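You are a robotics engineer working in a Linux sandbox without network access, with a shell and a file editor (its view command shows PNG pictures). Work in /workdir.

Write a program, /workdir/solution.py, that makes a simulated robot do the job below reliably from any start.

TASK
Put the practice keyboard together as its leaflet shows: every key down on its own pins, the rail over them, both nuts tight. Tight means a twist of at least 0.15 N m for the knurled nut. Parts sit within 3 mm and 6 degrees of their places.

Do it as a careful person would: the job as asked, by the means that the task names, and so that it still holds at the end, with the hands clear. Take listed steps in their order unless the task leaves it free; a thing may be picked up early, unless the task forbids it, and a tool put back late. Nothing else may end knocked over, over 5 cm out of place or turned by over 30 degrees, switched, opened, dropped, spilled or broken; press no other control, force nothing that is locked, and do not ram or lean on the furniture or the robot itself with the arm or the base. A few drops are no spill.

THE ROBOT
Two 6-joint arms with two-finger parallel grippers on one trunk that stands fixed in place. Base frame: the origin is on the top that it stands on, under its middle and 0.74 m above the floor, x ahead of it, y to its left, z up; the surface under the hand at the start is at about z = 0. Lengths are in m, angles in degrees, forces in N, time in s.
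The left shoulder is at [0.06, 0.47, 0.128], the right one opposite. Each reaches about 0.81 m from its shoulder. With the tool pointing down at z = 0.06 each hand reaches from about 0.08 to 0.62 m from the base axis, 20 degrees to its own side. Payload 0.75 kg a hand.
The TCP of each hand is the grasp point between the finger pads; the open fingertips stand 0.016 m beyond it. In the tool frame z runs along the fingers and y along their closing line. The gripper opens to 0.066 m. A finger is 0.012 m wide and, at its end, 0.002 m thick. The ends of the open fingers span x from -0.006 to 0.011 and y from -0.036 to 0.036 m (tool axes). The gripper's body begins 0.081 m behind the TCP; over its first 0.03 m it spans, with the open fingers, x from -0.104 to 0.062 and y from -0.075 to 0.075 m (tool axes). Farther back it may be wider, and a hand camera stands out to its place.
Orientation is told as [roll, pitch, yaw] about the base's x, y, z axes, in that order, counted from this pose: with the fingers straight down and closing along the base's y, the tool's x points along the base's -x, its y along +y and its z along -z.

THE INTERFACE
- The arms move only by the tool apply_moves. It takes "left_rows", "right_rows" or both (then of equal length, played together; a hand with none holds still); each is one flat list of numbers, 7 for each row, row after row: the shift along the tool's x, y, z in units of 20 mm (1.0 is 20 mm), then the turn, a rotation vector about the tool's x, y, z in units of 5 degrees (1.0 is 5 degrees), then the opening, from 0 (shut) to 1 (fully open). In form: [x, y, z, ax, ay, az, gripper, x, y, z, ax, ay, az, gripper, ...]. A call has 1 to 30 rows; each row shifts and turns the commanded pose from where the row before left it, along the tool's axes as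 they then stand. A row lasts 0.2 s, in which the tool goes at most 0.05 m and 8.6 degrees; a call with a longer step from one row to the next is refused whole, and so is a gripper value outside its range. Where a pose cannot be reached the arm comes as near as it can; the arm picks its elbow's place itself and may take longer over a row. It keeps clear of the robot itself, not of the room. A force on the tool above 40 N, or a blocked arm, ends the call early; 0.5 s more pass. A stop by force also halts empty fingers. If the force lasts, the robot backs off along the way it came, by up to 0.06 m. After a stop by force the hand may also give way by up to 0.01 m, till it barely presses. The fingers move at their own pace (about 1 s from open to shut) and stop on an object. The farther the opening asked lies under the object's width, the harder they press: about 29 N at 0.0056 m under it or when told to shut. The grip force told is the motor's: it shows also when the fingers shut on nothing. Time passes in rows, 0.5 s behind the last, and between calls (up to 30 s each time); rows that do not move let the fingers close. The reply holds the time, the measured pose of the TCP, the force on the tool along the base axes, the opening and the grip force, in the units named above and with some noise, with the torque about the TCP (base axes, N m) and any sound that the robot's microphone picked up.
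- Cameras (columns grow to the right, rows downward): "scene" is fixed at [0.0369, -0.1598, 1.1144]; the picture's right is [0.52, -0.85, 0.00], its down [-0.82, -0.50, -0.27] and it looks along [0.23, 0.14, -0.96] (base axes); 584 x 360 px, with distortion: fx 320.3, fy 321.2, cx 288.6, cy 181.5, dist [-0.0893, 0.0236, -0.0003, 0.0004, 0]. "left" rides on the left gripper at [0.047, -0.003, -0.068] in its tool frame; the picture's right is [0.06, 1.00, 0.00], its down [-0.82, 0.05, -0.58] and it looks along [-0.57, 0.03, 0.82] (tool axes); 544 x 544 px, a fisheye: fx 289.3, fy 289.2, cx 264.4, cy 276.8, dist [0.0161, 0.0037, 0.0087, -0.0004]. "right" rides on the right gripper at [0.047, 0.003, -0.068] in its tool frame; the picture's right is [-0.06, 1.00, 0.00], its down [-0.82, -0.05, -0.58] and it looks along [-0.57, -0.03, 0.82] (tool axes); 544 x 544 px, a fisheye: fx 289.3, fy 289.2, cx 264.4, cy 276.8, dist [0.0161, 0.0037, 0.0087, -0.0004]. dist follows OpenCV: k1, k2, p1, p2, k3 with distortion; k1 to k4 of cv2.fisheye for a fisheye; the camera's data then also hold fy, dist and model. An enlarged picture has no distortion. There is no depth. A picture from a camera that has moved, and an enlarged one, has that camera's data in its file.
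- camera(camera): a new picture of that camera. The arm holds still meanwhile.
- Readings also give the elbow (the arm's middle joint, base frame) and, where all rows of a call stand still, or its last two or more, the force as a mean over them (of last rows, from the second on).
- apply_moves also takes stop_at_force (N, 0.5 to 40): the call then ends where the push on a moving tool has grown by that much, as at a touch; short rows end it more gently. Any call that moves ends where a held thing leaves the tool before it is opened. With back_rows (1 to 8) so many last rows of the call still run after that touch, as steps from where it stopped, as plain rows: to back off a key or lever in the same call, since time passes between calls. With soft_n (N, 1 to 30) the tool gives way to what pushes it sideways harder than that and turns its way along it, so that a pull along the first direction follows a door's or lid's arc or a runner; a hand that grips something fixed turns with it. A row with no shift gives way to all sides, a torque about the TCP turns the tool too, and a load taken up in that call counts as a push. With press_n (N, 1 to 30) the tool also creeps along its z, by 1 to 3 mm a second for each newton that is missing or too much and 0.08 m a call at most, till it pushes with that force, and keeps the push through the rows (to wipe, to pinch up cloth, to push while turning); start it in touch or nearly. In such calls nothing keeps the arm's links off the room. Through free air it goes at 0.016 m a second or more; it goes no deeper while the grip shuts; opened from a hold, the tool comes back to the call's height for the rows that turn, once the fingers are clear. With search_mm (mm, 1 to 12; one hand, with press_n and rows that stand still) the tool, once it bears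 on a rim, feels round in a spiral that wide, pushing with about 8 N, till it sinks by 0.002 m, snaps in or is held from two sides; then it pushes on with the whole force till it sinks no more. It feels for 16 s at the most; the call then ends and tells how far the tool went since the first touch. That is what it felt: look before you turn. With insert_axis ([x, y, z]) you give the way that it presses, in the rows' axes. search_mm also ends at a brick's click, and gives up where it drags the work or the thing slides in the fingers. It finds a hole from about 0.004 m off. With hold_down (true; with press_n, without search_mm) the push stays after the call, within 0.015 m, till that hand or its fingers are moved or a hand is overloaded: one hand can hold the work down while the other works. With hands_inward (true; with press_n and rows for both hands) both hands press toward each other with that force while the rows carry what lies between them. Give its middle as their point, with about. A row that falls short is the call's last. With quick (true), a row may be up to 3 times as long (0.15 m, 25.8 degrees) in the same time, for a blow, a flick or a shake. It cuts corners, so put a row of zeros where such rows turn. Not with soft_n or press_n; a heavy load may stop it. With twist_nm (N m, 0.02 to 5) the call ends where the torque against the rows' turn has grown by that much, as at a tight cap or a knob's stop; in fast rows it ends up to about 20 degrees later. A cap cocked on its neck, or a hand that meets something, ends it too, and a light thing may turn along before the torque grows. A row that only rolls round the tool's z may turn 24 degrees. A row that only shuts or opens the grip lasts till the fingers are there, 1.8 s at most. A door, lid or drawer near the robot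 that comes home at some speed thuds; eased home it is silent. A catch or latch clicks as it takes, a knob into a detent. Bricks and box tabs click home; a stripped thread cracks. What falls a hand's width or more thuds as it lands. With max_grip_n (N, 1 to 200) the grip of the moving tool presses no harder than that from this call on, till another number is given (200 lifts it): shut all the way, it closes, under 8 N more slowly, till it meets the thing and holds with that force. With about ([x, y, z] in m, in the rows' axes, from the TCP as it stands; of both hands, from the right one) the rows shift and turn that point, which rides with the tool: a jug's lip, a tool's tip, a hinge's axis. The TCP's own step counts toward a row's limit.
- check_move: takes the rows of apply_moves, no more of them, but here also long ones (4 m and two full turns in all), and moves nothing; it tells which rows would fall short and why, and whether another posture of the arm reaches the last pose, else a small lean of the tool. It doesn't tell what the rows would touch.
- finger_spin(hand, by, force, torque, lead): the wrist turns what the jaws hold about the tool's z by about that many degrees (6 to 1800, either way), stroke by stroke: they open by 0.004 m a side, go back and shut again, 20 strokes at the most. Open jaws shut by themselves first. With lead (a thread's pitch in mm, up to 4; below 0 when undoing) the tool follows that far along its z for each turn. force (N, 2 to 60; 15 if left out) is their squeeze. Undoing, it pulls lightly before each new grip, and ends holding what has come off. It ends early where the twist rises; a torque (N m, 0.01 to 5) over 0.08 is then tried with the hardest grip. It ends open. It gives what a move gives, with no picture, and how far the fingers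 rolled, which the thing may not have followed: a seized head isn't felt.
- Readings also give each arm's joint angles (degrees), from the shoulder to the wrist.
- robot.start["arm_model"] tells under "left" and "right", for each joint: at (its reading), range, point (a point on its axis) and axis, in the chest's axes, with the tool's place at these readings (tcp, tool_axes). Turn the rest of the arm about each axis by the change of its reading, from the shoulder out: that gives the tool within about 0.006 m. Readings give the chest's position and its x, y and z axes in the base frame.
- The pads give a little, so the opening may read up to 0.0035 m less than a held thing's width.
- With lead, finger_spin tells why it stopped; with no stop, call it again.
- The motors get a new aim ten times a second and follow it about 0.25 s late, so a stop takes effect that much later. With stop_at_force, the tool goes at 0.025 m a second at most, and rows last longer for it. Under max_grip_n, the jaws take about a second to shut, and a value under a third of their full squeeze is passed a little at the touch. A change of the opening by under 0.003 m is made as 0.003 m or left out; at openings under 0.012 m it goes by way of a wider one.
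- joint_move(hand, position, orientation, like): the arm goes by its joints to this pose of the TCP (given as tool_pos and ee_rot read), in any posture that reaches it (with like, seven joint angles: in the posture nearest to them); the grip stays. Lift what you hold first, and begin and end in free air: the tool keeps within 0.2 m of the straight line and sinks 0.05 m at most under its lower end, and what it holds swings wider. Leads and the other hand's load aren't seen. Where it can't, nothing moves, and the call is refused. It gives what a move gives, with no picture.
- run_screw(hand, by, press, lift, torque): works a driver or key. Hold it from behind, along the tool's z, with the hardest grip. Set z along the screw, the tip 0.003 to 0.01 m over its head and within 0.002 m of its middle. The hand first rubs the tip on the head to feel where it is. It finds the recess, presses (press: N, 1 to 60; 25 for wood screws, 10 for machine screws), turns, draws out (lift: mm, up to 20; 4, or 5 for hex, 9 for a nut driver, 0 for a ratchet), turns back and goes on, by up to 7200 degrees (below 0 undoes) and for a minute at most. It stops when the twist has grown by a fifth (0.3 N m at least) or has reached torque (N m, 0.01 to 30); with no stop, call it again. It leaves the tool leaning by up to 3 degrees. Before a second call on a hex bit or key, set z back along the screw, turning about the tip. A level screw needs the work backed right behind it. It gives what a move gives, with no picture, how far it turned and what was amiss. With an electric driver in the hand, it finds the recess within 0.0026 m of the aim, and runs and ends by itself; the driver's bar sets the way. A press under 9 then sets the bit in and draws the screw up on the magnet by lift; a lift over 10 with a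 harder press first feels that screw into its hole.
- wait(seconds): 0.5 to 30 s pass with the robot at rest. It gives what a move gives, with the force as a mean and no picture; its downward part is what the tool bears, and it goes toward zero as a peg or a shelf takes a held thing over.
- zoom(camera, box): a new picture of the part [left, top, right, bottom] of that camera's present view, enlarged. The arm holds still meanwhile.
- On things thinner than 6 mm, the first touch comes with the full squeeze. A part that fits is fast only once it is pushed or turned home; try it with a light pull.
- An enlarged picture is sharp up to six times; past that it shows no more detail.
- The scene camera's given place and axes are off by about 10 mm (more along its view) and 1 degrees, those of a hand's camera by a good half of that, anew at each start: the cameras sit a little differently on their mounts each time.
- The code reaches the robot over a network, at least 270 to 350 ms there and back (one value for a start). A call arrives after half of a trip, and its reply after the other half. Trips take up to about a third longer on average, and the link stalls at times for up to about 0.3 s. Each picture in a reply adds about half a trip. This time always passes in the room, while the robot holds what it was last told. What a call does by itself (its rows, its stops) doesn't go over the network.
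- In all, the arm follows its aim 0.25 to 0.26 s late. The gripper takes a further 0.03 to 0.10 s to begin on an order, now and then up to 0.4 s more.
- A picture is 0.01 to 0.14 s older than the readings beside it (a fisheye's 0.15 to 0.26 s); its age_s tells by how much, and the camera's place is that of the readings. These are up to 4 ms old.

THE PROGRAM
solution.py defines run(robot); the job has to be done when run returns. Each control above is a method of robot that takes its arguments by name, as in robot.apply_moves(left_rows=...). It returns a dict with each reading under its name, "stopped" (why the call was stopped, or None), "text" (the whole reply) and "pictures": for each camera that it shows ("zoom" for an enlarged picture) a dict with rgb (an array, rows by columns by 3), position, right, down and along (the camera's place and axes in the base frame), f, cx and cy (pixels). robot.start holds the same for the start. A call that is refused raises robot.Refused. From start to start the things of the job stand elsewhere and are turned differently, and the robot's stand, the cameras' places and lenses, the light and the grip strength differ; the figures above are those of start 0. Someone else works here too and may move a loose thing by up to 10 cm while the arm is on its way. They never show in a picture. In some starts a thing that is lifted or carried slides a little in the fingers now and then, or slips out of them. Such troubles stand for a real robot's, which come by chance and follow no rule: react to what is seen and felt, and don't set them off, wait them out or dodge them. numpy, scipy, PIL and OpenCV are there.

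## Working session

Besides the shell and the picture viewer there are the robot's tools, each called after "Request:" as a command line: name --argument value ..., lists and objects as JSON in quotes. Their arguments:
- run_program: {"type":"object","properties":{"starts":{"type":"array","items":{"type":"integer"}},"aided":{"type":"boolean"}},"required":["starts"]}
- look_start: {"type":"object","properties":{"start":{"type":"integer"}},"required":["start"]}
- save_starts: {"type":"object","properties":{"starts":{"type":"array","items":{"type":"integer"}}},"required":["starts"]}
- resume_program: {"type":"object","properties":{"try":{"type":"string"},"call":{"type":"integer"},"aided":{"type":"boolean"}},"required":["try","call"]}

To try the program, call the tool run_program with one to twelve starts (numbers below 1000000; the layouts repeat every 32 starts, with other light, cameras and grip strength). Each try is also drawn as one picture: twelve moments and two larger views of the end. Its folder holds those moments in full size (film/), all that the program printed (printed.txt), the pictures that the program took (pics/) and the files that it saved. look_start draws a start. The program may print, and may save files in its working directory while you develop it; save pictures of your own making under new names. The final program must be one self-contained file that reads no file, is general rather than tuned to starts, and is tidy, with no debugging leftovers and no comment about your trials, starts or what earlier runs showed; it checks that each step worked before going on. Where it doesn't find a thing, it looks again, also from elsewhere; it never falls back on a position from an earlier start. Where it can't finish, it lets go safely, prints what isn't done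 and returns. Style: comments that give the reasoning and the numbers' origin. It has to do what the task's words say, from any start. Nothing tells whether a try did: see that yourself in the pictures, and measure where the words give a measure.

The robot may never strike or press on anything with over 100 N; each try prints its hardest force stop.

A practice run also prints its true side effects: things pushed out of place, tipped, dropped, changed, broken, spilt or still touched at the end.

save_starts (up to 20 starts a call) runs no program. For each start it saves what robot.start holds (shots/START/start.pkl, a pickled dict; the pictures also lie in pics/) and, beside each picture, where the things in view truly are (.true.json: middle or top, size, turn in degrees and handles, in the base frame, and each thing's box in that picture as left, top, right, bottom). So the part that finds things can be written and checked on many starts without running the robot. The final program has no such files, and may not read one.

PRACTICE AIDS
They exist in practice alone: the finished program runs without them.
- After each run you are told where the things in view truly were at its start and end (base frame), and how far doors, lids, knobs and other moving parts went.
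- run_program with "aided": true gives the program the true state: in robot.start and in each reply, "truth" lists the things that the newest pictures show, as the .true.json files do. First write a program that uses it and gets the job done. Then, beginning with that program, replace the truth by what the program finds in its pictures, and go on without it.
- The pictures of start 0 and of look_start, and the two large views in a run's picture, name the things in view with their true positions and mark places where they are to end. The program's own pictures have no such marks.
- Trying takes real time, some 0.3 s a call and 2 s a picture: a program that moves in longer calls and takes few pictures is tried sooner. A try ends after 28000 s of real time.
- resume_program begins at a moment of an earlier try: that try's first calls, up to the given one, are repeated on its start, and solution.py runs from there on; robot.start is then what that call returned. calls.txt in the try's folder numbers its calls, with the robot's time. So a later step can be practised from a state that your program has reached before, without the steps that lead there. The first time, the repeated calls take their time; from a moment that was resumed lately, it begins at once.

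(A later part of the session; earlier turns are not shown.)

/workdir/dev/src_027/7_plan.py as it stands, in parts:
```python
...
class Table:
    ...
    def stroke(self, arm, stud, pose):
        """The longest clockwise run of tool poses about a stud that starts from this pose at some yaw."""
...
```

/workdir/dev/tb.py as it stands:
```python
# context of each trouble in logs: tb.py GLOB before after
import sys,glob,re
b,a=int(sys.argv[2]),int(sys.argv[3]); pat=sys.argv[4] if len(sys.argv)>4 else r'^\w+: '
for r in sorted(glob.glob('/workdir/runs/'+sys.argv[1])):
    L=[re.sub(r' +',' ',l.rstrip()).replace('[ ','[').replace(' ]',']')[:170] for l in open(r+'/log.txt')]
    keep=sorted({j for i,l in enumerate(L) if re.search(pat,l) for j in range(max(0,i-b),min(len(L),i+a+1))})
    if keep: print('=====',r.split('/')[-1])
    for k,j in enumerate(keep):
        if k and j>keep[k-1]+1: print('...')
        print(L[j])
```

Request:
run_program --starts '[190,176,171,173,189,177,183,175,188,166,167,170]' --aided true

```text
start 190: the program ran to its end; ended at 2640 s after 1142 calls; force stops 0; side effects: none; picture: runs/029_start190/film.png
truly, at the start (base frame, m): key bed middle [0.335, -0.224, 0.038], turned -89.0 degrees; red dot key middle [0.338, -0.479, 0.009], turned -91.0 degrees; sharp key middle [0.345, -0.008, 0.014], turned -90.0 degrees; orange dot key middle [0.451, 0.22, 0.009], turned -96.0 degrees; sharp key middle [0.323, -0.439, 0.014], turned -89.0 degrees; yellow dot key middle [0.31, 0.076, 0.009], turned -91.0 degrees; green dot key middle [0.249, -0.628, 0.009], turned -88.0 degrees; sharp key middle [0.318, -0.692, 0.014], turned 91.0 degrees; teal dot key middle [0.3, -0.05, 0.009], turned -94.0 degrees; sharp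 key middle [0.307, 0.149, 0.014], turned -93.0 degrees; blue dot key middle [0.29, -0.389, 0.009], turned -82.0 degrees; sharp key middle [0.346, -0.538, 0.014], turned -88.0 degrees; purple dot key middle [0.248, -0.58, 0.009], turned -90.0 degrees; pink dot key middle [0.305, 0.03, 0.009], turned -88.0 degrees; key stop rail middle [0.587, 0.076, 0.006], turned -166.0 degrees; knurled nut middle [0.542, -0.578, 0.007], turned 76.0 degrees
truly, at the end (base frame, m): key bed middle [0.334, -0.225, 0.038], turned -89.0 degrees; red dot key middle [0.337, -0.142, 0.033], turned -90.0 degrees; sharp key middle [0.362, -0.18, 0.038], turned -89.0 degrees; orange dot key middle [0.337, -0.166, 0.033], turned -90.0 degrees; sharp key middle [0.362, -0.221, 0.038], turned -89.0 degrees; yellow dot key middle [0.337, -0.189, 0.033], turned -89.0 degrees; green dot key middle [0.338, -0.213, 0.033], turned -89.0 degrees; sharp key middle [0.363, -0.247, 0.038], turned -89.0 degrees; teal dot key middle [0.337, -0.236, 0.033], turned -90.0 degrees; sharp key middle [0.365, -0.274, 0.038], turned -89.0 degrees; blue dot key middle [0.338, -0.26, 0.033], turned -89.0 degrees; sharp key middle [0.362, -0.151, 0.038], turned -90.0 degrees; purple dot key middle [0.338, -0.283, 0.033], turned -89.0 degrees; pink dot key middle [0.339, -0.306, 0.033], turned -89.0 degrees; key stop rail middle [0.365, -0.225, 0.055], turned -89.0 degrees; knurled nut middle [0.366, -0.332, 0.068], turned -78.0 degrees
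orange: stopped in row 7 (left hand): the held thing left the tool; the commanded pose is now the measured one @ 45
pink: stopped in row 9 (right hand): the held thing left the tool; the commanded pose is now the measured one @ 101
pink: the fingers closed to 17 mm @ 128
pink: the fingers closed to 24 mm @ 144
rail: stopped in row 1 (left hand): the held thing left the tool; the commanded pose is now the measured one @ 201
The keyboard is together and both nuts are tight. @ 264
cpu 397

start 176: the program ran to its end; ended at 1894 s after 884 calls; force stops 0; side effects: none; picture: runs/029_start176/film.png
truly, at the start (base frame, m): key bed middle [0.366, -0.223, 0.038], turned -89.0 degrees; red dot key middle [0.304, -0.499, 0.009], turned -90.0 degrees; sharp key middle [0.326, -0.015, 0.014], turned 89.0 degrees; orange dot key middle [0.271, 0.246, 0.009], turned -74.0 degrees; sharp key middle [0.345, -0.442, 0.014], turned -90.0 degrees; yellow dot key middle [0.288, 0.078, 0.009], turned -90.0 degrees; green dot key middle [0.228, -0.657, 0.009], turned -86.0 degrees; sharp key middle [0.515, -0.497, 0.014], turned -91.0 degrees; teal dot key middle [0.332, -0.057, 0.009], turned -92.0 degrees; sharp key middle [0.349, 0.164, 0.014], turned -90.0 degrees; blue dot key middle [0.273, -0.398, 0.009], turned -96.0 degrees; sharp key middle [0.352, -0.54, 0.014], turned -89.0 degrees; purple dot key middle [0.24, -0.587, 0.009], turned -93.0 degrees; pink dot key middle [0.313, 0.028, 0.009], turned -94.0 degrees; key stop rail middle [0.571, 0.118, 0.006], turned 122.0 degrees; knurled nut middle [0.485, -0.645, 0.007], turned 119.0 degrees
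truly, at the end (base frame, m): key bed middle [0.359, -0.229, 0.038], turned -90.0 degrees; red dot key middle [0.363, -0.147, 0.033], turned -90.0 degrees; sharp key middle [0.387, -0.252, 0.038], turned -90.0 degrees; orange dot key middle [0.363, -0.17, 0.033], turned -90.0 degrees; sharp key middle [0.387, -0.184, 0.038], turned -90.0 degrees; yellow dot key middle [0.363, -0.193, 0.033], turned -90.0 degrees; green dot key middle [0.362, -0.217, 0.033], turned -90.0 degrees; sharp key middle [0.388, -0.225, 0.038], turned -89.0 degrees; teal dot key middle [0.361, -0.241, 0.033], turned -90.0 degrees; sharp key middle [0.387, -0.279, 0.038], turned -90.0 degrees; blue dot key middle [0.361, -0.264, 0.033], turned -90.0 degrees; sharp key middle [0.387, -0.156, 0.038], turned -90.0 degrees; purple dot key middle [0.362, -0.288, 0.033], turned -90.0 degrees; pink dot key middle [0.363, -0.311, 0.033], turned -90.0 degrees; key stop rail middle [0.391, -0.228, 0.055], turned 90.0 degrees; knurled nut middle [0.391, -0.121, 0.068], turned -56.0 degrees
sharp: it has turned too far in the fingers @ 123
sharp: it has turned too far in the fingers @ 133
sharp: it has turned too far in the fingers @ 143
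The keyboard is together and both nuts are tight. @ 212
cpu 121

start 171: the program ran to its end; ended at 1735 s after 847 calls; force stops 0; side effects: none; picture: runs/029_start171/film.png
truly, at the start (base frame, m): key bed middle [0.3, -0.233, 0.038], turned -3.0 degrees; red dot key middle [0.305, -0.488, 0.009], turned -86.0 degrees; sharp key middle [0.331, -0.01, 0.014], turned -92.0 degrees; orange dot key middle [0.292, 0.196, 0.009], turned 84.0 degrees; sharp key middle [0.345, -0.442, 0.014], turned -90.0 degrees; yellow dot key middle [0.3, 0.083, 0.009], turned -90.0 degrees; green dot key middle [0.254, -0.638, 0.009], turned -89.0 degrees; sharp key middle [0.378, -0.688, 0.014], turned -102.0 degrees; teal dot key middle [0.299, -0.053, 0.009], turned -88.0 degrees; sharp key middle [0.454, 0.142, 0.014], turned -92.0 degrees; blue dot key middle [0.323, -0.404, 0.009], turned -93.0 degrees; sharp key middle [0.328, -0.534, 0.014], turned -88.0 degrees; purple dot key middle [0.264, -0.578, 0.009], turned -94.0 degrees; pink dot key middle [0.281, 0.033, 0.009], turned 93.0 degrees; key stop rail middle [0.467, -0.032, 0.006], turned -90.0 degrees; knurled nut middle [0.477, -0.555, 0.007], turned -73.0 degrees
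truly, at the end (base frame, m): key bed middle [0.3, -0.234, 0.038], turned -3.0 degrees; red dot key middle [0.218, -0.228, 0.033], turned -3.0 degrees; sharp key middle [0.297, -0.206, 0.038], turned -2.0 degrees; orange dot key middle [0.242, -0.229, 0.033], turned -3.0 degrees; sharp key middle [0.324, -0.207, 0.038], turned -2.0 degrees; yellow dot key middle [0.264, -0.229, 0.033], turned -3.0 degrees; green dot key middle [0.288, -0.231, 0.033], turned -3.0 degrees; sharp key middle [0.256, -0.204, 0.038], turned -2.0 degrees; teal dot key middle [0.312, -0.232, 0.033], turned -3.0 degrees; sharp key middle [0.352, -0.207, 0.038], turned -3.0 degrees; blue dot key middle [0.335, -0.233, 0.033], turned -2.0 degrees; sharp key middle [0.229, -0.202, 0.038], turned -3.0 degrees; purple dot key middle [0.358, -0.235, 0.033], turned -3.0 degrees; pink dot key middle [0.382, -0.235, 0.033], turned -3.0 degrees; key stop rail middle [0.302, -0.203, 0.055], turned -2.0 degrees; knurled nut middle [0.193, -0.198, 0.068], turned 139.0 degrees
The keyboard is together and both nuts are tight. @ 194
cpu 104

start 173: the program ran to its end; ended at 1805 s after 875 calls; force stops 0; side effects: none; picture: runs/029_start173/film.png
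truly, at the start (base frame, m): key bed middle [0.321, -0.023, 0.038], turned -88.0 degrees; red dot key middle [0.314, -0.285, 0.009], turned -86.0 degrees; sharp key middle [0.345, 0.192, 0.014], turned -90.0 degrees; orange dot key middle [0.429, 0.442, 0.009], turned -103.0 degrees; sharp key middle [0.369, -0.236, 0.014], turned -88.0 degrees; yellow dot key middle [0.269, 0.276, 0.009], turned -90.0 degrees; green dot key middle [0.33, -0.445, 0.009], turned -87.0 degrees; sharp key middle [0.351, -0.492, 0.014], turned 96.0 degrees; teal dot key middle [0.324, 0.141, 0.009], turned -83.0 degrees; sharp key middle [0.305, 0.33, 0.014], turned -103.0 degrees; blue dot key middle [0.341, -0.187, 0.009], turned -97.0 degrees; sharp key middle [0.363, -0.34, 0.014], turned -87.0 degrees; purple dot key middle [0.328, -0.386, 0.009], turned -94.0 degrees; pink dot key middle [0.319, 0.232, 0.009], turned -90.0 degrees; key stop rail middle [0.57, 0.274, 0.006], turned 169.0 degrees; knurled nut middle [0.586, -0.327, 0.007], turned 143.0 degrees
truly, at the end (base frame, m): key bed middle [0.319, -0.025, 0.038], turned -89.0 degrees; red dot key middle [0.323, 0.057, 0.033], turned -89.0 degrees; sharp key middle [0.347, 0.02, 0.038], turned -89.0 degrees; orange dot key middle [0.323, 0.034, 0.033], turned -89.0 degrees; sharp key middle [0.347, -0.048, 0.038], turned -89.0 degrees; yellow dot key middle [0.322, 0.01, 0.033], turned -89.0 degrees; green dot key middle [0.322, -0.013, 0.033], turned -89.0 degrees; sharp key middle [0.35, -0.075, 0.038], turned -89.0 degrees; teal dot key middle [0.321, -0.037, 0.033], turned -89.0 degrees; sharp key middle [0.348, 0.049, 0.038], turned -88.0 degrees; blue dot key middle [0.323, -0.061, 0.033], turned -89.0 degrees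; sharp key middle [0.347, -0.021, 0.038], turned -89.0 degrees; purple dot key middle [0.323, -0.084, 0.033], turned -89.0 degrees; pink dot key middle [0.322, -0.107, 0.033], turned -89.0 degrees; key stop rail middle [0.351, -0.026, 0.055], turned -89.0 degrees; knurled nut middle [0.349, 0.083, 0.068], turned -156.0 degrees
purple: it is not where it was @ 82
The keyboard is together and both nuts are tight. @ 191
cpu 117

start 189: the program ran to its end; ended at 2091 s after 951 calls; force stops 0; side effects: none; picture: runs/029_start189/film.png
truly, at the start (base frame, m): key bed middle [0.247, -0.041, 0.038], turned 89.0 degrees; red dot key middle [0.219, -0.237, 0.009], turned -88.0 degrees; sharp key middle [0.35, 0.198, 0.014], turned -89.0 degrees; orange dot key middle [0.331, 0.433, 0.009], turned -116.0 degrees; sharp key middle [0.576, -0.378, 0.014], turned 72.0 degrees; yellow dot key middle [0.468, -0.015, 0.009], turned 1.0 degrees; green dot key middle [0.308, -0.445, 0.009], turned 91.0 degrees; sharp key middle [0.342, -0.488, 0.014], turned -87.0 degrees; teal dot key middle [0.318, 0.145, 0.009], turned -84.0 degrees; sharp key middle [0.279, 0.336, 0.014], turned -79.0 degrees; blue dot key middle [0.339, -0.192, 0.009], turned -90.0 degrees; sharp key middle [0.221, -0.322, 0.014], turned -80.0 degrees; purple dot key middle [0.294, -0.386, 0.009], turned -80.0 degrees; pink dot key middle [0.302, 0.252, 0.009], turned -95.0 degrees; key stop rail middle [0.482, 0.226, 0.006], turned -87.0 degrees; knurled nut middle [0.415, -0.118, 0.007], turned -21.0 degrees
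truly, at the end (base frame, m): key bed middle [0.247, -0.042, 0.038], turned 89.0 degrees; red dot key middle [0.243, -0.124, 0.033], turned 89.0 degrees; sharp key middle [0.22, -0.018, 0.038], turned 89.0 degrees; orange dot key middle [0.243, -0.1, 0.033], turned 89.0 degrees; sharp key middle [0.22, 0.009, 0.038], turned 89.0 degrees; yellow dot key middle [0.244, -0.077, 0.033], turned 89.0 degrees; green dot key middle [0.243, -0.054, 0.033], turned 89.0 degrees; sharp key middle [0.219, -0.085, 0.038], turned 88.0 degrees; teal dot key middle [0.245, -0.03, 0.033], turned 89.0 degrees; sharp key middle [0.218, -0.045, 0.038], turned 89.0 degrees; blue dot key middle [0.245, -0.006, 0.033], turned 89.0 degrees; sharp key middle [0.218, -0.114, 0.038], turned 89.0 degrees; purple dot key middle [0.245, 0.017, 0.033], turned 89.0 degrees; pink dot key middle [0.246, 0.04, 0.033], turned 89.0 degrees; key stop rail middle [0.217, -0.041, 0.055], turned -91.0 degrees; knurled nut middle [0.214, -0.149, 0.068], turned -170.0 degrees
red: it is not where it was @ 37
red: no hand gets to it @ 44
sharp: stopped in row 4 (right hand): the held thing left the tool; the commanded pose is now the measured one @ 149
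The keyboard is together and both nuts are tight. @ 213
cpu 160

start 177: the program ran to its end; ended at 1750 s after 828 calls; force stops 0; side effects: none; picture: runs/029_start177/film.png
truly, at the start (base frame, m): key bed middle [0.302, -0.015, 0.038], turned -94.0 degrees; red dot key middle [0.271, -0.29, 0.009], turned -83.0 degrees; sharp key middle [0.462, 0.09, 0.014], turned -177.0 degrees; orange dot key middle [0.316, 0.372, 0.009], turned -90.0 degrees; sharp key middle [0.281, -0.231, 0.014], turned -89.0 degrees; yellow dot key middle [0.323, 0.291, 0.009], turned -83.0 degrees; green dot key middle [0.296, -0.446, 0.009], turned 100.0 degrees; sharp key middle [0.566, -0.398, 0.014], turned 178.0 degrees; teal dot key middle [0.216, 0.15, 0.009], turned -92.0 degrees; sharp key middle [0.272, 0.442, 0.014], turned 72.0 degrees; blue dot key middle [0.28, -0.18, 0.009], turned -94.0 degrees; sharp key middle [0.345, -0.336, 0.014], turned -90.0 degrees; purple dot key middle [0.307, -0.375, 0.009], turned -90.0 degrees; pink dot key middle [0.203, 0.205, 0.009], turned -95.0 degrees; key stop rail middle [0.468, 0.315, 0.006], turned -95.0 degrees; knurled nut middle [0.418, -0.191, 0.007], turned -92.0 degrees
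truly, at the end (base frame, m): key bed middle [0.302, -0.015, 0.038], turned -94.0 degrees; red dot key middle [0.31, 0.067, 0.033], turned -94.0 degrees; sharp key middle [0.327, -0.067, 0.038], turned -93.0 degrees; orange dot key middle [0.308, 0.043, 0.033], turned -94.0 degrees; sharp key middle [0.331, -0.013, 0.038], turned -93.0 degrees; yellow dot key middle [0.307, 0.02, 0.033], turned -94.0 degrees; green dot key middle [0.306, -0.003, 0.033], turned -94.0 degrees; sharp key middle [0.328, -0.04, 0.038], turned -93.0 degrees; teal dot key middle [0.304, -0.027, 0.033], turned -94.0 degrees; sharp key middle [0.336, 0.056, 0.038], turned -94.0 degrees; blue dot key middle [0.303, -0.051, 0.033], turned -94.0 degrees; sharp key middle [0.333, 0.028, 0.038], turned -94.0 degrees; purple dot key middle [0.302, -0.074, 0.033], turned -94.0 degrees; pink dot key middle [0.299, -0.097, 0.033], turned -94.0 degrees; key stop rail middle [0.333, -0.017, 0.055], turned -93.0 degrees; knurled nut middle [0.34, 0.09, 0.068], turned -30.0 degrees
sharp: stopped in row 6 (right hand): the held thing left the tool; the commanded pose is now the measured one @ 109
The keyboard is together and both nuts are tight. @ 189
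cpu 131

start 183: the program ran to its end; ended at 1825 s after 860 calls; force stops 0; side effects: none; picture: runs/029_start183/film.png
truly, at the start (base frame, m): key bed middle [0.298, -0.128, 0.038], turned -99.0 degrees; red dot key middle [0.398, -0.389, 0.009], turned 85.0 degrees; sharp key middle [0.466, 0.007, 0.014], turned -1.0 degrees; orange dot key middle [0.101, 0.268, 0.009], turned -115.0 degrees; sharp key middle [0.371, -0.345, 0.014], turned -90.0 degrees; yellow dot key middle [0.25, 0.179, 0.009], turned -92.0 degrees; green dot key middle [0.352, -0.539, 0.009], turned -89.0 degrees; sharp key middle [0.33, -0.589, 0.014], turned -91.0 degrees; teal dot key middle [0.279, 0.074, 0.009], turned -85.0 degrees; sharp key middle [0.336, 0.287, 0.014], turned -115.0 degrees; blue dot key middle [0.298, -0.306, 0.009], turned -92.0 degrees; sharp key middle [0.332, -0.434, 0.014], turned -87.0 degrees; purple dot key middle [0.321, -0.486, 0.009], turned -95.0 degrees; pink dot key middle [0.344, 0.128, 0.009], turned -87.0 degrees; key stop rail middle [0.565, 0.233, 0.006], turned -98.0 degrees; knurled nut middle [0.47, -0.123, 0.007], turned -169.0 degrees
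truly, at the end (base frame, m): key bed middle [0.297, -0.129, 0.038], turned -99.0 degrees; red dot key middle [0.315, -0.049, 0.033], turned -99.0 degrees; sharp key middle [0.317, -0.183, 0.038], turned -99.0 degrees; orange dot key middle [0.31, -0.071, 0.033], turned -99.0 degrees; sharp key middle [0.339, -0.062, 0.038], turned -99.0 degrees; yellow dot key middle [0.307, -0.095, 0.033], turned -99.0 degrees; green dot key middle [0.303, -0.118, 0.033], turned -100.0 degrees; sharp key middle [0.333, -0.089, 0.038], turned -98.0 degrees; teal dot key middle [0.298, -0.141, 0.033], turned -99.0 degrees; sharp key middle [0.323, -0.157, 0.038], turned -100.0 degrees; blue dot key middle [0.295, -0.164, 0.033], turned -99.0 degrees; sharp key middle [0.325, -0.13, 0.038], turned -99.0 degrees; purple dot key middle [0.291, -0.187, 0.033], turned -99.0 degrees; pink dot key middle [0.287, -0.21, 0.033], turned -99.0 degrees; key stop rail middle [0.328, -0.134, 0.055], turned -99.0 degrees; knurled nut middle [0.31, -0.24, 0.068], turned 31.0 degrees
The keyboard is together and both nuts are tight. @ 194
cpu 189

start 175: the program ran to its end; ended at 1983 s after 887 calls; force stops 0; side effects: none; picture: runs/029_start175/film.png
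truly, at the start (base frame, m): key bed middle [0.252, -0.223, 0.038], turned 81.0 degrees; red dot key middle [0.305, -0.481, 0.009], turned -88.0 degrees; sharp key middle [0.275, 0.103, 0.014], turned -88.0 degrees; orange dot key middle [0.263, 0.163, 0.009], turned -92.0 degrees; sharp key middle [0.334, -0.435, 0.014], turned 97.0 degrees; yellow dot key middle [0.529, 0.167, 0.009], turned 160.0 degrees; green dot key middle [0.244, -0.666, 0.009], turned 81.0 degrees; sharp key middle [0.585, -0.534, 0.014], turned -25.0 degrees; teal dot key middle [0.283, -0.057, 0.009], turned -89.0 degrees; sharp key middle [0.227, 0.22, 0.014], turned -102.0 degrees; blue dot key middle [0.32, -0.393, 0.009], turned -90.0 degrees; sharp key middle [0.305, -0.53, 0.014], turned -84.0 degrees; purple dot key middle [0.305, -0.577, 0.009], turned -89.0 degrees; pink dot key middle [0.288, 0.008, 0.009], turned -101.0 degrees; key stop rail middle [0.424, -0.217, 0.006], turned -88.0 degrees; knurled nut middle [0.399, -0.653, 0.007], turned 75.0 degrees
truly, at the end (base frame, m): key bed middle [0.251, -0.225, 0.038], turned 80.0 degrees; red dot key middle [0.233, -0.305, 0.033], turned 80.0 degrees; sharp key middle [0.227, -0.197, 0.038], turned 80.0 degrees; orange dot key middle [0.237, -0.282, 0.033], turned 80.0 degrees; sharp key middle [0.222, -0.223, 0.038], turned 80.0 degrees; yellow dot key middle [0.242, -0.259, 0.033], turned 81.0 degrees; green dot key middle [0.246, -0.236, 0.033], turned 80.0 degrees; sharp key middle [0.214, -0.264, 0.038], turned 80.0 degrees; teal dot key middle [0.25, -0.212, 0.033], turned 80.0 degrees; sharp key middle [0.232, -0.17, 0.038], turned 79.0 degrees; blue dot key middle [0.253, -0.19, 0.033], turned 81.0 degrees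; sharp key middle [0.211, -0.292, 0.038], turned 80.0 degrees; purple dot key middle [0.258, -0.166, 0.033], turned 80.0 degrees; pink dot key middle [0.262, -0.143, 0.033], turned 80.0 degrees; key stop rail middle [0.22, -0.221, 0.055], turned 80.0 degrees; knurled nut middle [0.238, -0.113, 0.068], turned -69.0 degrees
nut: stopped in row 14 (right hand): the held thing left the tool; the commanded pose is now the measured one @ 176
The keyboard is together and both nuts are tight. @ 209
cpu 131

start 188: the program ran to its end; ended at 1881 s after 855 calls; force stops 0; side effects: none; picture: runs/029_start188/film.png
truly, at the start (base frame, m): key bed middle [0.323, -0.017, 0.038], turned -8.0 degrees; red dot key middle [0.272, -0.3, 0.009], turned -82.0 degrees; sharp key middle [0.336, 0.202, 0.014], turned -87.0 degrees; orange dot key middle [0.402, 0.455, 0.009], turned -98.0 degrees; sharp key middle [0.285, -0.245, 0.014], turned 86.0 degrees; yellow dot key middle [0.215, 0.3, 0.009], turned -90.0 degrees; green dot key middle [0.332, -0.435, 0.009], turned -92.0 degrees; sharp key middle [0.322, -0.476, 0.014], turned -88.0 degrees; teal dot key middle [0.306, 0.15, 0.009], turned -88.0 degrees; sharp key middle [0.333, 0.377, 0.014], turned -86.0 degrees; blue dot key middle [0.329, -0.195, 0.009], turned -95.0 degrees; sharp key middle [0.583, -0.354, 0.014], turned -174.0 degrees; purple dot key middle [0.288, -0.373, 0.009], turned -99.0 degrees; pink dot key middle [0.233, 0.248, 0.009], turned -95.0 degrees; key stop rail middle [0.468, 0.257, 0.006], turned -95.0 degrees; knurled nut middle [0.418, -0.253, 0.007], turned 28.0 degrees
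truly, at the end (base frame, m): key bed middle [0.323, -0.019, 0.038], turned -9.0 degrees; red dot key middle [0.242, -0.004, 0.033], turned -9.0 degrees; sharp key middle [0.324, 0.009, 0.038], turned -9.0 degrees; orange dot key middle [0.265, -0.008, 0.033], turned -9.0 degrees; sharp key middle [0.255, 0.019, 0.038], turned -8.0 degrees; yellow dot key middle [0.289, -0.011, 0.033], turned -9.0 degrees; green dot key middle [0.312, -0.014, 0.033], turned -9.0 degrees; sharp key middle [0.283, 0.015, 0.038], turned -9.0 degrees; teal dot key middle [0.335, -0.018, 0.033], turned -8.0 degrees; sharp key middle [0.35, 0.005, 0.038], turned -8.0 degrees; blue dot key middle [0.359, -0.021, 0.033], turned -9.0 degrees; sharp key middle [0.377, 0.001, 0.038], turned -9.0 degrees; purple dot key middle [0.381, -0.026, 0.033], turned -8.0 degrees; pink dot key middle [0.404, -0.028, 0.033], turned -8.0 degrees; key stop rail middle [0.328, 0.01, 0.055], turned -9.0 degrees; knurled nut middle [0.221, 0.028, 0.068], turned -122.0 degrees
The keyboard is together and both nuts are tight. @ 187
cpu 104

start 166: the program ran to its end; ended at 1925 s after 877 calls; force stops 0; side effects: none; picture: runs/029_start166/film.png
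truly, at the start (base frame, m): key bed middle [0.302, -0.147, 0.038], turned -86.0 degrees; red dot key middle [0.272, -0.398, 0.009], turned -93.0 degrees; sharp key middle [0.266, 0.109, 0.014], turned -91.0 degrees; orange dot key middle [0.148, 0.296, 0.009], turned -50.0 degrees; sharp key middle [0.327, -0.358, 0.014], turned -90.0 degrees; yellow dot key middle [0.311, 0.19, 0.009], turned -92.0 degrees; green dot key middle [0.32, -0.54, 0.009], turned -90.0 degrees; sharp key middle [0.326, -0.595, 0.014], turned -86.0 degrees; teal dot key middle [0.31, 0.046, 0.009], turned 91.0 degrees; sharp key middle [0.373, 0.281, 0.014], turned -71.0 degrees; blue dot key middle [0.277, -0.304, 0.009], turned -89.0 degrees; sharp key middle [0.318, -0.437, 0.014], turned -89.0 degrees; purple dot key middle [0.291, -0.494, 0.009], turned -89.0 degrees; pink dot key middle [0.308, 0.147, 0.009], turned -90.0 degrees; key stop rail middle [0.557, 0.262, 0.006], turned -80.0 degrees; knurled nut middle [0.465, -0.178, 0.007], turned -65.0 degrees
truly, at the end (base frame, m): key bed middle [0.301, -0.148, 0.038], turned -86.0 degrees; red dot key middle [0.299, -0.066, 0.033], turned -86.0 degrees; sharp key middle [0.333, -0.17, 0.038], turned -86.0 degrees; orange dot key middle [0.301, -0.089, 0.033], turned -86.0 degrees; sharp key middle [0.325, -0.073, 0.038], turned -86.0 degrees; yellow dot key middle [0.302, -0.112, 0.033], turned -86.0 degrees; green dot key middle [0.304, -0.136, 0.033], turned -86.0 degrees; sharp key middle [0.326, -0.102, 0.038], turned -86.0 degrees; teal dot key middle [0.307, -0.16, 0.033], turned -86.0 degrees; sharp key middle [0.333, -0.196, 0.038], turned -86.0 degrees; blue dot key middle [0.307, -0.183, 0.033], turned -86.0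 degrees; sharp key middle [0.33, -0.142, 0.038], turned -86.0 degrees; purple dot key middle [0.309, -0.206, 0.033], turned -86.0 degrees; pink dot key middle [0.31, -0.23, 0.033], turned -86.0 degrees; key stop rail middle [0.333, -0.147, 0.055], turned -86.0 degrees; knurled nut middle [0.325, -0.038, 0.068], turned -44.0 degrees
blue: it is not where it was @ 81
sharp: the hand did not get to it @ 147
The keyboard is together and both nuts are tight. @ 204
cpu 126

start 167: the program ran to its end; ended at 2059 s after 943 calls; force stops 0; side effects: none; picture: runs/029_start167/film.png
truly, at the start (base frame, m): key bed middle [0.326, -0.105, 0.038], turned 1.0 degrees; red dot key middle [0.325, -0.394, 0.009], turned -85.0 degrees; sharp key middle [0.316, 0.096, 0.014], turned -92.0 degrees; orange dot key middle [0.319, 0.285, 0.009], turned -90.0 degrees; sharp key middle [0.358, -0.331, 0.014], turned -87.0 degrees; yellow dot key middle [0.278, 0.348, 0.009], turned -78.0 degrees; green dot key middle [0.365, -0.535, 0.009], turned -93.0 degrees; sharp key middle [0.394, -0.592, 0.014], turned -84.0 degrees; teal dot key middle [0.214, 0.185, 0.009], turned -86.0 degrees; sharp key middle [0.329, 0.239, 0.014], turned -91.0 degrees; blue dot key middle [0.376, -0.277, 0.009], turned -96.0 degrees; sharp key middle [0.348, -0.436, 0.014], turned -90.0 degrees; purple dot key middle [0.299, -0.481, 0.009], turned -85.0 degrees; pink dot key middle [0.319, 0.132, 0.009], turned -90.0 degrees; key stop rail middle [0.513, 0.253, 0.006], turned 110.0 degrees; knurled nut middle [0.493, -0.472, 0.007], turned 11.0 degrees
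truly, at the end (base frame, m): key bed middle [0.324, -0.101, 0.038], turned -1.0 degrees; red dot key middle [0.242, -0.097, 0.033], turned -1.0 degrees; sharp key middle [0.347, -0.072, 0.038], turned -1.0 degrees; orange dot key middle [0.265, -0.097, 0.033], turned -1.0 degrees; sharp key middle [0.252, -0.072, 0.038], turned -2.0 degrees; yellow dot key middle [0.289, -0.098, 0.033], turned -1.0 degrees; green dot key middle [0.312, -0.098, 0.033], turned -1.0 degrees; sharp key middle [0.321, -0.073, 0.038], turned -1.0 degrees; teal dot key middle [0.335, -0.099, 0.033], turned -1.0 degrees; sharp key middle [0.375, -0.075, 0.038], turned -1.0 degrees; blue dot key middle [0.359, -0.099, 0.033], turned -1.0 degrees; sharp key middle [0.28, -0.072, 0.038], turned -1.0 degrees; purple dot key middle [0.382, -0.1, 0.033], turned -1.0 degrees; pink dot key middle [0.406, -0.1, 0.033], turned -1.0 degrees; key stop rail middle [0.324, -0.069, 0.055], turned 179.0 degrees; knurled nut middle [0.216, -0.068, 0.068], turned -134.0 degrees
The keyboard is together and both nuts are tight. @ 195
cpu 173

start 170: the program ran to its end; ended at 2047 s after 900 calls; force stops 0; side effects: none; picture: runs/029_start170/film.png
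truly, at the start (base frame, m): key bed middle [0.272, -0.031, 0.038], turned -177.0 degrees; red dot key middle [0.318, -0.304, 0.009], turned -96.0 degrees; sharp key middle [0.375, 0.185, 0.014], turned -82.0 degrees; orange dot key middle [0.378, 0.459, 0.009], turned -93.0 degrees; sharp key middle [0.291, -0.255, 0.014], turned -89.0 degrees; yellow dot key middle [0.285, 0.274, 0.009], turned -92.0 degrees; green dot key middle [0.292, -0.432, 0.009], turned -91.0 degrees; sharp key middle [0.321, -0.487, 0.014], turned -95.0 degrees; teal dot key middle [0.364, 0.136, 0.009], turned -91.0 degrees; sharp key middle [0.542, 0.379, 0.014], turned -172.0 degrees; blue dot key middle [0.295, -0.2, 0.009], turned -94.0 degrees; sharp key middle [0.562, -0.422, 0.014], turned -166.0 degrees; purple dot key middle [0.295, -0.378, 0.009], turned 83.0 degrees; pink dot key middle [0.304, 0.233, 0.009], turned -90.0 degrees; key stop rail middle [0.355, 0.387, 0.006], turned -5.0 degrees; knurled nut middle [0.589, -0.255, 0.007], turned -148.0 degrees
truly, at the end (base frame, m): key bed middle [0.27, -0.033, 0.038], turned -177.0 degrees; red dot key middle [0.352, -0.032, 0.033], turned -177.0 degrees; sharp key middle [0.274, -0.061, 0.038], turned -177.0 degrees; orange dot key middle [0.329, -0.035, 0.033], turned -177.0 degrees; sharp key middle [0.344, -0.059, 0.038], turned -177.0 degrees; yellow dot key middle [0.305, -0.034, 0.033], turned -177.0 degrees; green dot key middle [0.282, -0.036, 0.033], turned -177.0 degrees; sharp key middle [0.315, -0.06, 0.038], turned -178.0 degrees; teal dot key middle [0.258, -0.036, 0.033], turned -177.0 degrees; sharp key middle [0.221, -0.064, 0.038], turned -177.0 degrees; blue dot key middle [0.235, -0.037, 0.033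], turned -176.0 degrees; sharp key middle [0.248, -0.062, 0.038], turned -177.0 degrees; purple dot key middle [0.211, -0.039, 0.033], turned -177.0 degrees; pink dot key middle [0.188, -0.042, 0.033], turned -177.0 degrees; key stop rail middle [0.27, -0.063, 0.055], turned -177.0 degrees; knurled nut middle [0.163, -0.07, 0.068], turned 71.0 degrees
sharp: it does not show in its place @ 121
sharp: the fingers closed to 0 mm @ 126
The keyboard is together and both nuts are tight. @ 206
cpu 212
```

```bash
cd /workdir; cp -r src dev/src_029; cat > dev/nuts.sh <<'EOF'
#!/bin/bash
# last stroke of each nut: truth and twist peak
for f in runs/$1/log.txt; do echo -n "${f:5:13} "; awk '/^tighten/{n=0;s=s" | "$2" "$3} /^   stroke/{n++} /^   twist/{m=0; gsub(/[\[\]]/,""); for(i=4;i<=NF;i++){a=($i+$(i-1)+$(i-2))/3; if(a>m)m=a}; s=s sprintf(" %.2f",m)} /^   stroke.* 2$/{match($0,/\(\[[^]]*\]/); s=s" n"n" "substr($0,RSTART+1,RLENGTH)} END{print s}' $f; done
EOF
chmod +x dev/nuts.sh; dev/nuts.sh '029*'; grep -c RETRY runs/029*/log.txt | cut -d/ -f2,3 | tr '\n' ' '; grep -c PROD runs/029*/log.txt | cut -d: -f2 | tr '\n' ' '; python3 dev/tb.py '029*176' 12 3 | cut -c1-150 | head -60
```

```text
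029_start166/  | right 46 0.30 0.33 n8 [0.325, -0.038, 0.068], | right 46 0.34 0.37 n8 [0.325, -0.038, 0.068],
029_start167/  | left 46 0.05 0.33 0.31 0.30 n11 [0.217, -0.067, 0.068], | right 46 0.31 0.34 n8 [0.216, -0.068, 0.068],
029_start170/  | right 45 0.31 0.31 n8 [0.589, -0.255, 0.007], | right 46 0.33 0.32 n8 [0.163, -0.07, 0.068],
029_start171/  | right 45 0.33 0.34 n8 [0.194, -0.198, 0.068], | right 46 0.32 0.34 n8 [0.193, -0.198, 0.068],
029_start173/  | left 46 0.30 0.30 n8 [0.348, 0.087, 0.068], | right 46 0.33 0.30 n8 [0.349, 0.083, 0.068],
029_start175/  | right 42 0.31 0.35 n9 [0.399, -0.653, 0.007], | right 46 0.37 0.36 n8 [0.238, -0.113, 0.068],
029_start176/  | right 45 0.35 0.34 n8 [0.391, -0.116, 0.068], | right 46 0.30 0.34 n8 [0.391, -0.121, 0.068],
029_start177/  | left 46 0.31 0.32 n8 [0.34, 0.091, 0.068], | right 46 0.35 0.36 n8 [0.34, 0.09, 0.068],
029_start183/  | right 46 0.30 0.32 n8 [0.47, -0.123, 0.007], | right 46 0.32 0.31 n8 [0.31, -0.24, 0.068],
029_start188/  | left 46 0.36 0.36 n8 [0.22, 0.028, 0.068], | right 13 0.32 0.31 n25 [0.221, 0.028, 0.068],
029_start189/  | right 45 0.34 0.31 n9 [0.214, -0.149, 0.068], | right 46 0.27 0.32 n8 [0.214, -0.149, 0.068],
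029_start190/  | right 46 0.28 0.30 n8 [0.542, -0.578, 0.007], | right 46 0.30 0.28 n9 [0.366, -0.332, 0.068],
029_start166/log.txt:0 029_start167/log.txt:1 029_start170/log.txt:5 029_start171/log.txt:4 029_start173/log.txt:2 029_start175/log.txt:1 029_start176/log.txt:5 029_start177/log.txt:1 029_start183/log.txt:0 029_start188/log.txt:0 029_start189/log.txt:0 029_start190/log.txt:4 0 0 0 0 0 0 0 0 0 0 0 0 ===== 029_start176
 width 10.0 10
 held 119 0.90 1 [0.61 -1.15 -0.44 -0.82 0.25 -0.21]
 anchor right [-0.02 -0.07 -0.41 0.08 0.16 -0.12]
 held 120 unmoved
 bed 120 ['0.68'] [0.1 -0.54 0.06 -0.41 0.02 -0.01]
 held 121 0.57 3 [-0.38 -3.38 -1.38 -3.2 -0.05 -0.53]
 bed 121 ['0.67'] [0.05 0.16 0.15 -0.42 0.05 0.05]
 settled [0.44 0.12 29.02] ([0.394, -0.248, 0.068], 1, -89.0)
 held 122 0.51 7 [-0.27 -9.75 -2.68 -19.37 -0.47 -0.74]
 bed 122 ['0.56'] [-0.41 0.17 -0.07 -0.39 0.03 0.03]
 off [-0.62 -9.05 7.81 -19.3 -0.59 -0.42] [0.7, 2.2, 1.8] ([0.395, -0.246, 0.051], 3, -89.0)
 RETRY False
sharp: it has turned too far in the fingers
 held 123 0.30 7 [1.28 1.67 -0.06 2.18 -0.21 0.18]
 bed 126 ['0.52'] [0.94 0.29 1.05 -0.43 -0.11 0.11]
 review sharp 0.59 [1.78 4.52 2.05 -0.37 0.31 0.9]
...
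 down -0.1 0.6 -0.2
 width 10.0 10
 held 129 0.65 3 [0.58 -1.67 -0.55 -1. -0.13 -0.53]
 held 130 0.54 3 [-0.27 0.11 0.43 1.17 0.09 -0.09]
 bed 130 ['0.65'] [-0.62 -0.24 -0.2 -0.44 0.17 -0.17]
 held 131 0.54 3 [-0.03 0.05 -0.01 -0.03 0.01 -0.]
 bed 131 ['0.71'] [0.05 0.19 -0.17 -0.42 0.17 0.03]
 settled [-0.07 -0.06 29.06] ([0.394, -0.247, 0.068], 1, -89.0)
 held 132 0.53 7 [-0.55 -15.87 -5.79 -28.18 -0.45 -0.01]
 bed 132 ['0.57'] [-0.24 -0.01 0.19 -0.41 0.11 0.02]
 off [-0.88 -15.21 4.56 -28.47 -0.55 0.2] [0.6, 1.0, 3.7] ([0.394, -0.246, 0.05], 1, -89.0)
 RETRY False
sharp: it has turned too far in the fingers
 anchor right [-0.03 -0.14 -0.17 0.01 0.31 -0.05]
 held 133 0.54 7 [0.87 11.64 12.14 28.58 0.34 0.01]
 bed 136 ['0.61'] [0.39 -1.4 1.18 -0.82 -0.21 0.1]
...
 down -0.8 0.9 0.1
 width 10.0 10
 held 139 0.65 3 [0.68 -1.15 -0.27 -0.36 -0.19 -0.55]
 held 140 0.53 3 [-0.26 -0.07 0.13 0.56 -0.03 -0.09]
 bed 140 ['0.67'] [-0.19 1.17 -0.37 -0.46 0.15 -0.14]
 held 141 0.54 3 [-0.13 0.03 -0. -0.05 -0.03 -0.05]
 bed 141 ['0.69'] [0.29 -0.08 -1.32 -0.47 0.11 -0.02]
 settled [0.1 -0.19 28.68] ([0.393, -0.248, 0.067], 1, -89.0)
 held 142 0.51 7 [-0.4 -16.36 -6.22 -28.55 -0.5 0.09]
 bed 142 ['0.58'] [-0.76 0.26 -0.1 -0.46 0.07 0.04]
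 off [-0.94 -15.62 3.46 -28.39 -0.37 0.39] [1.6, 2.1, 3.0] ([0.394, -0.246, 0.05], 2, -89.0)
 RETRY False
sharp: it has turned too far in the fingers
 held 143 0.54 7 [0.84 11.87 13.14 29.16 0.36 -0.01]
 bed 146 ['0.63'] [1.28 -1.05 0.27 -0.38 -0.08 0.07]
 review sharp 0.74 [3.09 1.74 0.41 -0.33 -0.63 0.35]
```

```bash
cd /workdir; cat dev/show.py | head -30; python3 dev/show.py 029_start176 3 0.9 119 121 122 129 131 132
```

```text
import sys; sys.path.insert(0,'dev')
from lib import *
load(1,2,3,4,5,6,7)
run=glob.glob(f'runs/{sys.argv[1]}')[0]; cols=int(sys.argv[2]); sc=float(sys.argv[3])
A,V=views(globals(),run,final=False); ims=[]
for n in map(int,sys.argv[4:]):
    v=V[n]; im=cv2.resize(v.rgb,None,fx=sc,fy=sc,interpolation=cv2.INTER_CUBIC).clip(0,255).astype(np.uint8)
    F=[(BED if k=='bed' else SHAPES[k],T) for k,T in v.log['fits']]
    for i,(sh,T) in enumerate(F):
        e=find_edges(v,sh,T,[f for f in F if f[0] is not sh],1.2)
        if e is None: continue
        P,u,nn,s,off,score=e; w=(score*np.exp(-0.5*(off/np.hypot(0.24*s,0.6)[:,None])**2)).sum(1)
        for p,k in zip(u,w): cv2.circle(im,tuple(map(int,(p+0.5)*sc)),1,(0,255,255) if k>0.3 else (255,0,255),-1)
    cv2.putText(im,f'{n} {v.tag} {v.arm.side}',(3,16),0,0.6,(255,255,0),2); ims.append(im)
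tile(ims,cols)
```

View /workdir/pics/m.png

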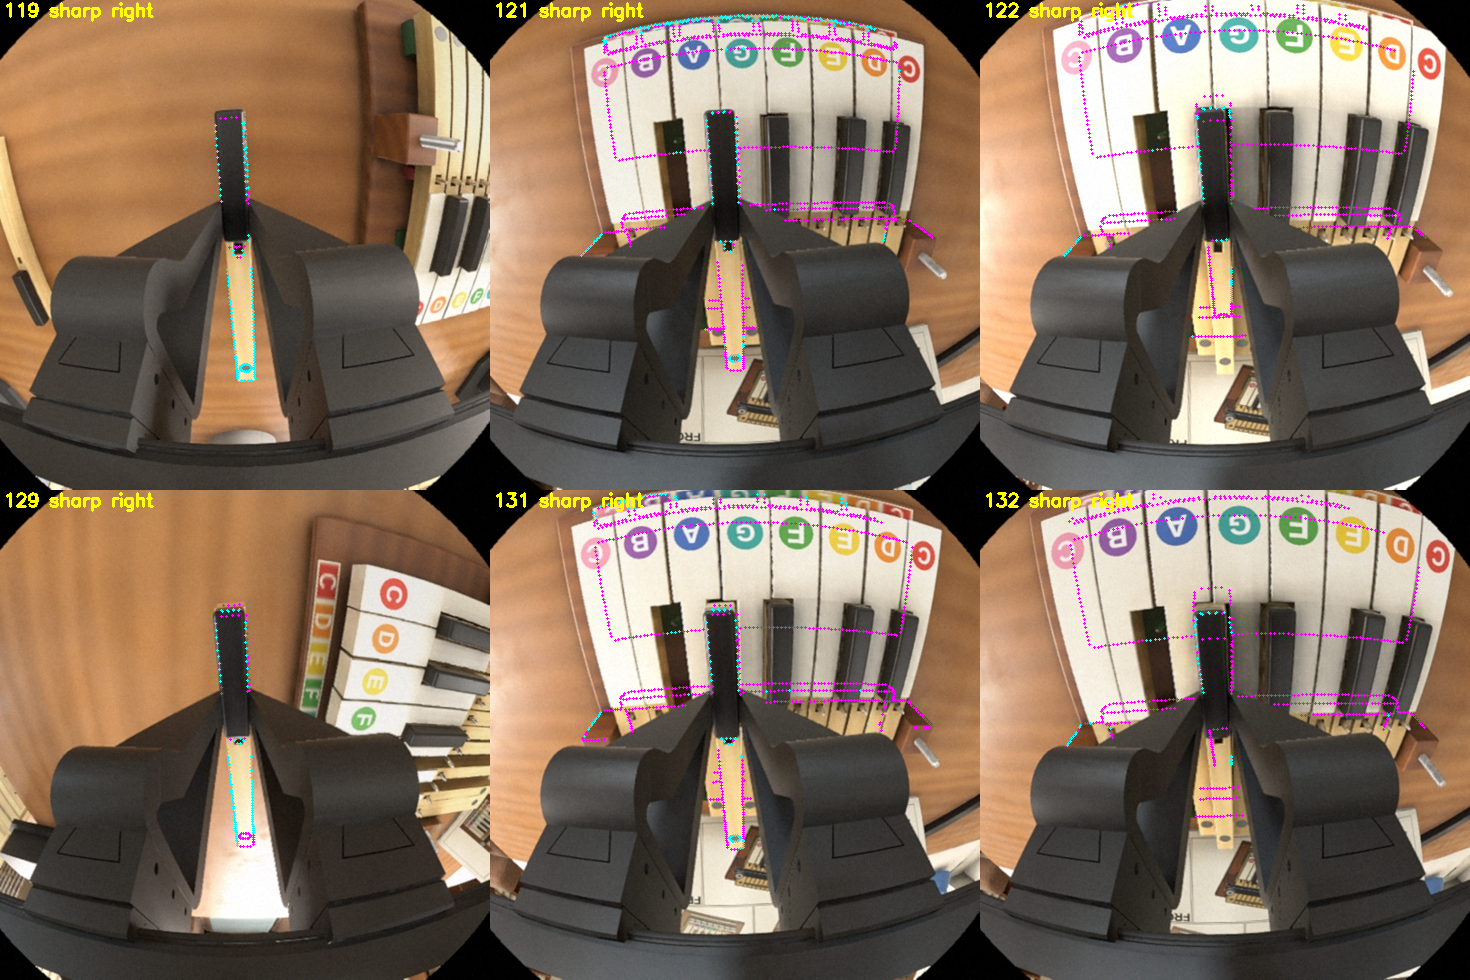

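```bash
cd /workdir; cat dev/n14.py; cat dev/n16.py; cat dev/lib.py | head -60
```

```text
# collect the in-hand looks of keys
import sys; sys.path.insert(0,'dev')
from lib import *
import re
load(1,2,3,4,5,6,7)
out=[]
for run in sorted(glob.glob('runs/027*')+glob.glob('runs/024*')+glob.glob('runs/023*')):
    try: A,V=views(globals(),run,final=False); S=pickle.load(open(run+'/states.pkl','rb'))
    except Exception as e: print(run,e); continue
    seq=None
    for l in open(run+'/log.txt'):
        if l.startswith('  width'): seq=[]; out.append((run,seq))
        m=re.match(r'  held (\d+) (\S+) (\d+) \[(.*)\]',l)
        if m and seq is not None:
            v=V[int(m[1])]; F=dict(v.log['fits']); B=F.pop('bed',None); (k,T),=F.items(); st=[s for s in S if s['n']<=v.n][-1]
            if k not in KEYS: continue
            B=levelled(B) if B is not None else st['bed']; g=np.array(m[4].split(),float)
            sc=[('bed',B)]+[(a,B@c) for a,b,c in st['parts'] if c is not None]
            seq.append(dict(n=v.n,kind=k,T=T,prior=T@inv(nudge(g)),q=float(m[2]),scene=sc,jpg=cv2.imencode('.jpg',v.rgb.astype(np.uint8),[1,95,cv2.IMWRITE_JPEG_SAMPLING_FACTOR,cv2.IMWRITE_JPEG_SAMPLING_FACTOR_444])[1],d=dict(focal=v.focal,centre=v.centre,fisheye=v.fisheye,pose=v.pose,tool=v.tool,size=v.size,width=v.log['width'])))
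    del V
out=[o for o in out if o[1]]; pickle.dump(out,open('dev/holds.pkl','wb')); print(len(out),sum(len(s) for _,s in out))
import sys; sys.path.insert(0,'dev')
exec(open('dev/n15.py').read().split("if __name__")[0])
S=[]; tot={}
for r,q in H:
    V=[mk(c) for c in q]; P=inv(V[0].tool)@q[0]['T']; u=[unmoved(V[0],v,v.tool@P) for v in V[1:4]]
    tot.setdefault(q[0]['kind']=='sharp',[]).extend(u)
    if q[0]['kind']=='sharp' and len(q)>2 and all(u[:2]): S.append(q[:3])
    bad=[(c['n'],gap(v.tool@P,c['T'])[1:4].round(1).tolist()) for c,v,k in zip(q[1:],V[1:],u) if k and abs(gap(v.tool@P,c['T'])[1:4]).max()>0.9]
    if bad and q[0]['kind']!='sharp': print(r,bad)
print({k:(len(v),np.mean(v)) for k,v in tot.items()},len(S)); S=S[::2]
def sharp(wf=-60,ef=-60.6,er=-9.3,ew=9.6,lead=None,lr=3.8):
    if lead: COLOUR['lead']=lead
    return Shape([box('wood', about(0, 11.5 + GLARE), (wf, 99.6), (0, WOOD)),box('ebony', about(0, ew), (ef, er), (WOOD, EBONY)),disc('lead', 0, 84.7, lr, (WOOD, WOOD + 0.1)), HOLE])
for kw in eval(sys.argv[1]):
    sh=sharp(**kw); A=[];B=[]
    for q in S:
        V=[mk(c) for c in q]; sc=lambda c:[(BED if k=='bed' else SHAPES[k],T) for k,T in c['scene']]
        T,qq,*_=fit(V[:1],sh,q[0]['prior'],(1,3,2,3,.5,.5),sc(q[0]),(6,2.5,1.2)); A.append([qq,*gap(q[0]['prior'],T)[1:4]]); P=inv(V[0].tool)@T
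        for c,v in zip(q[1:],V[1:]):
            U,qq,*_=fit([v],sh,v.tool@P,(1,3,2,3,.5,.5),sc(c),(6,2.5,1.2)); B.append([qq,*gap(v.tool@P,U)[1:4]])
    print(kw,'first',np.mean(A,0),np.std(A,0)[1:],'later',np.mean(B,0),np.std(B,0)[1:],flush=True)
import glob,pickle,numpy as np,cv2,sys,json,time
def load(*parts):
    g=sys._getframe(1).f_globals
    for p in parts:
        f=glob.glob(f'/workdir/src/{p}*.py')[0]; exec(compile(open(f).read(),f,'exec'),g)
np.set_printoptions(precision=2,suppress=True,linewidth=200)
def tile(ims,cols,out='/workdir/pics/m.png',scale=1):
    ims=[np.clip(i,0,255).astype(np.uint8) for i in ims]; ims=[i if i.ndim==3 else np.dstack([i]*3) for i in ims]
    H=max(i.shape[0] for i in ims); W=max(i.shape[1] for i in ims)
    ims=[cv2.copyMakeBorder(i,0,H-i.shape[0],0,W-i.shape[1],0) for i in ims]
    while len(ims)%cols: ims.append(np.zeros_like(ims[0]))
    im=np.vstack([np.hstack(ims[i:i+cols]) for i in range(0,len(ims),cols)])
    cv2.imwrite(out,cv2.resize(im[...,::-1],None,fx=scale,fy=scale,interpolation=cv2.INTER_AREA if scale<1 else cv2.INTER_CUBIC))
class Fake:
    def __init__(s,n): s.start=pickle.load(open(f'/workdir/shots/{n%32}/start.pkl','rb'))
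def overlay(g,view,shape,T,others=(),scale=1.5,reach=1.2):
    im=cv2.resize(view.rgb,None,fx=scale,fy=scale,interpolation=cv2.INTER_CUBIC).clip(0,255).astype(np.uint8)
    e=g['find_edges'](view,shape,T,list(others),reach)
    if e is None: return im
    P,u,n,sc,off,score=e; w=(score*np.exp(-0.5*(off/np.hypot(0.24*sc,0.6)[:,None])**2)).sum(1)
    for p,k in zip(u,w): cv2.circle(im,tuple(map(int,(p+0.5)*scale)),1,(0,255,255) if k>0.3 else (255,0,255),-1)
    return im
def views(g,path,final=True):
    st=int(path.split('start')[1].split('/')[0]); log=sum((pickle.load(open(f,'rb')) for f in sorted(glob.glob(path+'/log*.pkl'))),[]); out=[]
    A={s:g['Arm'](Fake(st),s) for s in ('left','right')}
    log=[l for l in log if 'pic' in l]
    files=[f for f in sorted(glob.glob(path+'/pics/*.png'),key=lambda f:int(f.split('/')[-1].split('_')[0])) if '/000_' not in f and 'scene' not in f]
    for l,f in zip(log,files):
        if 'rgb' not in l['pic']: l['pic']['rgb']=cv2.imread(f)[...,::-1]
    for l in log:
        if 'rgb' not in l['pic']: l['pic']['rgb']=cv2.imdecode(l['jpg'],1)[...,::-1]
    for s,a in A.items():
        L=[l for l in log if l['side']==s]
        if L: a.errors=L[-1]['errors']
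    for l in log:
        a=A[l['side']]; e=a.errors if final else l['errors']
        a.width=l['width']; v=g['View'](l['pic'],a,l['q']); v.pose,v.tool=a.true_camera(l['q'],e),a.true_tool(l['q'],e); v.tag=l['tag']; v.n=len(out); v.log=l; out.append(v)
    return A,out
def refine(g,make,p0,step,cases,spread=(2,3,3,2,1,1),rounds=3):
    """joint fit of shape parameters and poses; cases = [[view,T,others]]"""
    p=np.array(p0,float); fit,fe,moved,nudge=g['fit'],g['find_edges'],g['moved'],g['nudge']
    for r in range(rounds):
        sh=make(p); Hs=np.diag(1/np.square(np.array(step,float)*6)); b=np.zeros(len(p)); Q=[]
        alt=[make(p+d) for d in np.eye(len(p))*1e-3]
        for c in cases:
            v,T,oth=c; T,q,_=fit(v,sh,T,spread,oth,(3,1.5,1.2)); c[1]=T; Q.append(q)
            e=fe(v,sh,T,oth,2.5 if r==0 else 1.5)
            if e is None: continue
            P,u,n,sc,off,score=e
            idx=[np.flatnonzero((sh.points==x).all(1))[0] for x in P]
            ac=lambda U,X:((v.project(moved(U,X))-u)*n).sum(1)
            J=np.stack([ac(T@nudge(d),P)/0.02 for d in 0.02*np.eye(6)],1)
            K=np.stack([ac(T,a.points[idx])/1e-3 if len(a.points)==len(sh.points) else 0*sc for a in alt],1)
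            sg=np.hypot((1.5 if r==0 else 0.7 if r<rounds-1 else 0.4)*sc,0.6); vote=score*np.exp(-0.5*(off/sg[:,None])**2); f=vote.sum(1); w=f/(f+.15)/np.hypot(0.25*sc,0.6)**2/6; m=(vote*off).sum(1)/(f+1e-9)
            A=J.T@(J*w[:,None])+np.diag(1/np.square(np.array(spread,float))); B=J.T@(K*w[:,None])
            Hs+=K.T@(K*w[:,None])-B.T@np.linalg.solve(A,B); b+=K.T@(w*m)-B.T@np.linalg.solve(A,J.T@(w*m))
        p+=np.linalg.solve(Hs,b); print('q %.2f'%np.mean(Q),p)
    print('sd',np.sqrt(np.diag(np.linalg.inv(Hs)))); return p
def true_pose(g,k):
    n=k['name'].split()[0]; c=np.array(k['centre'])*1000; T=g['flat'](c[0],c[1],k['yaw'])
```

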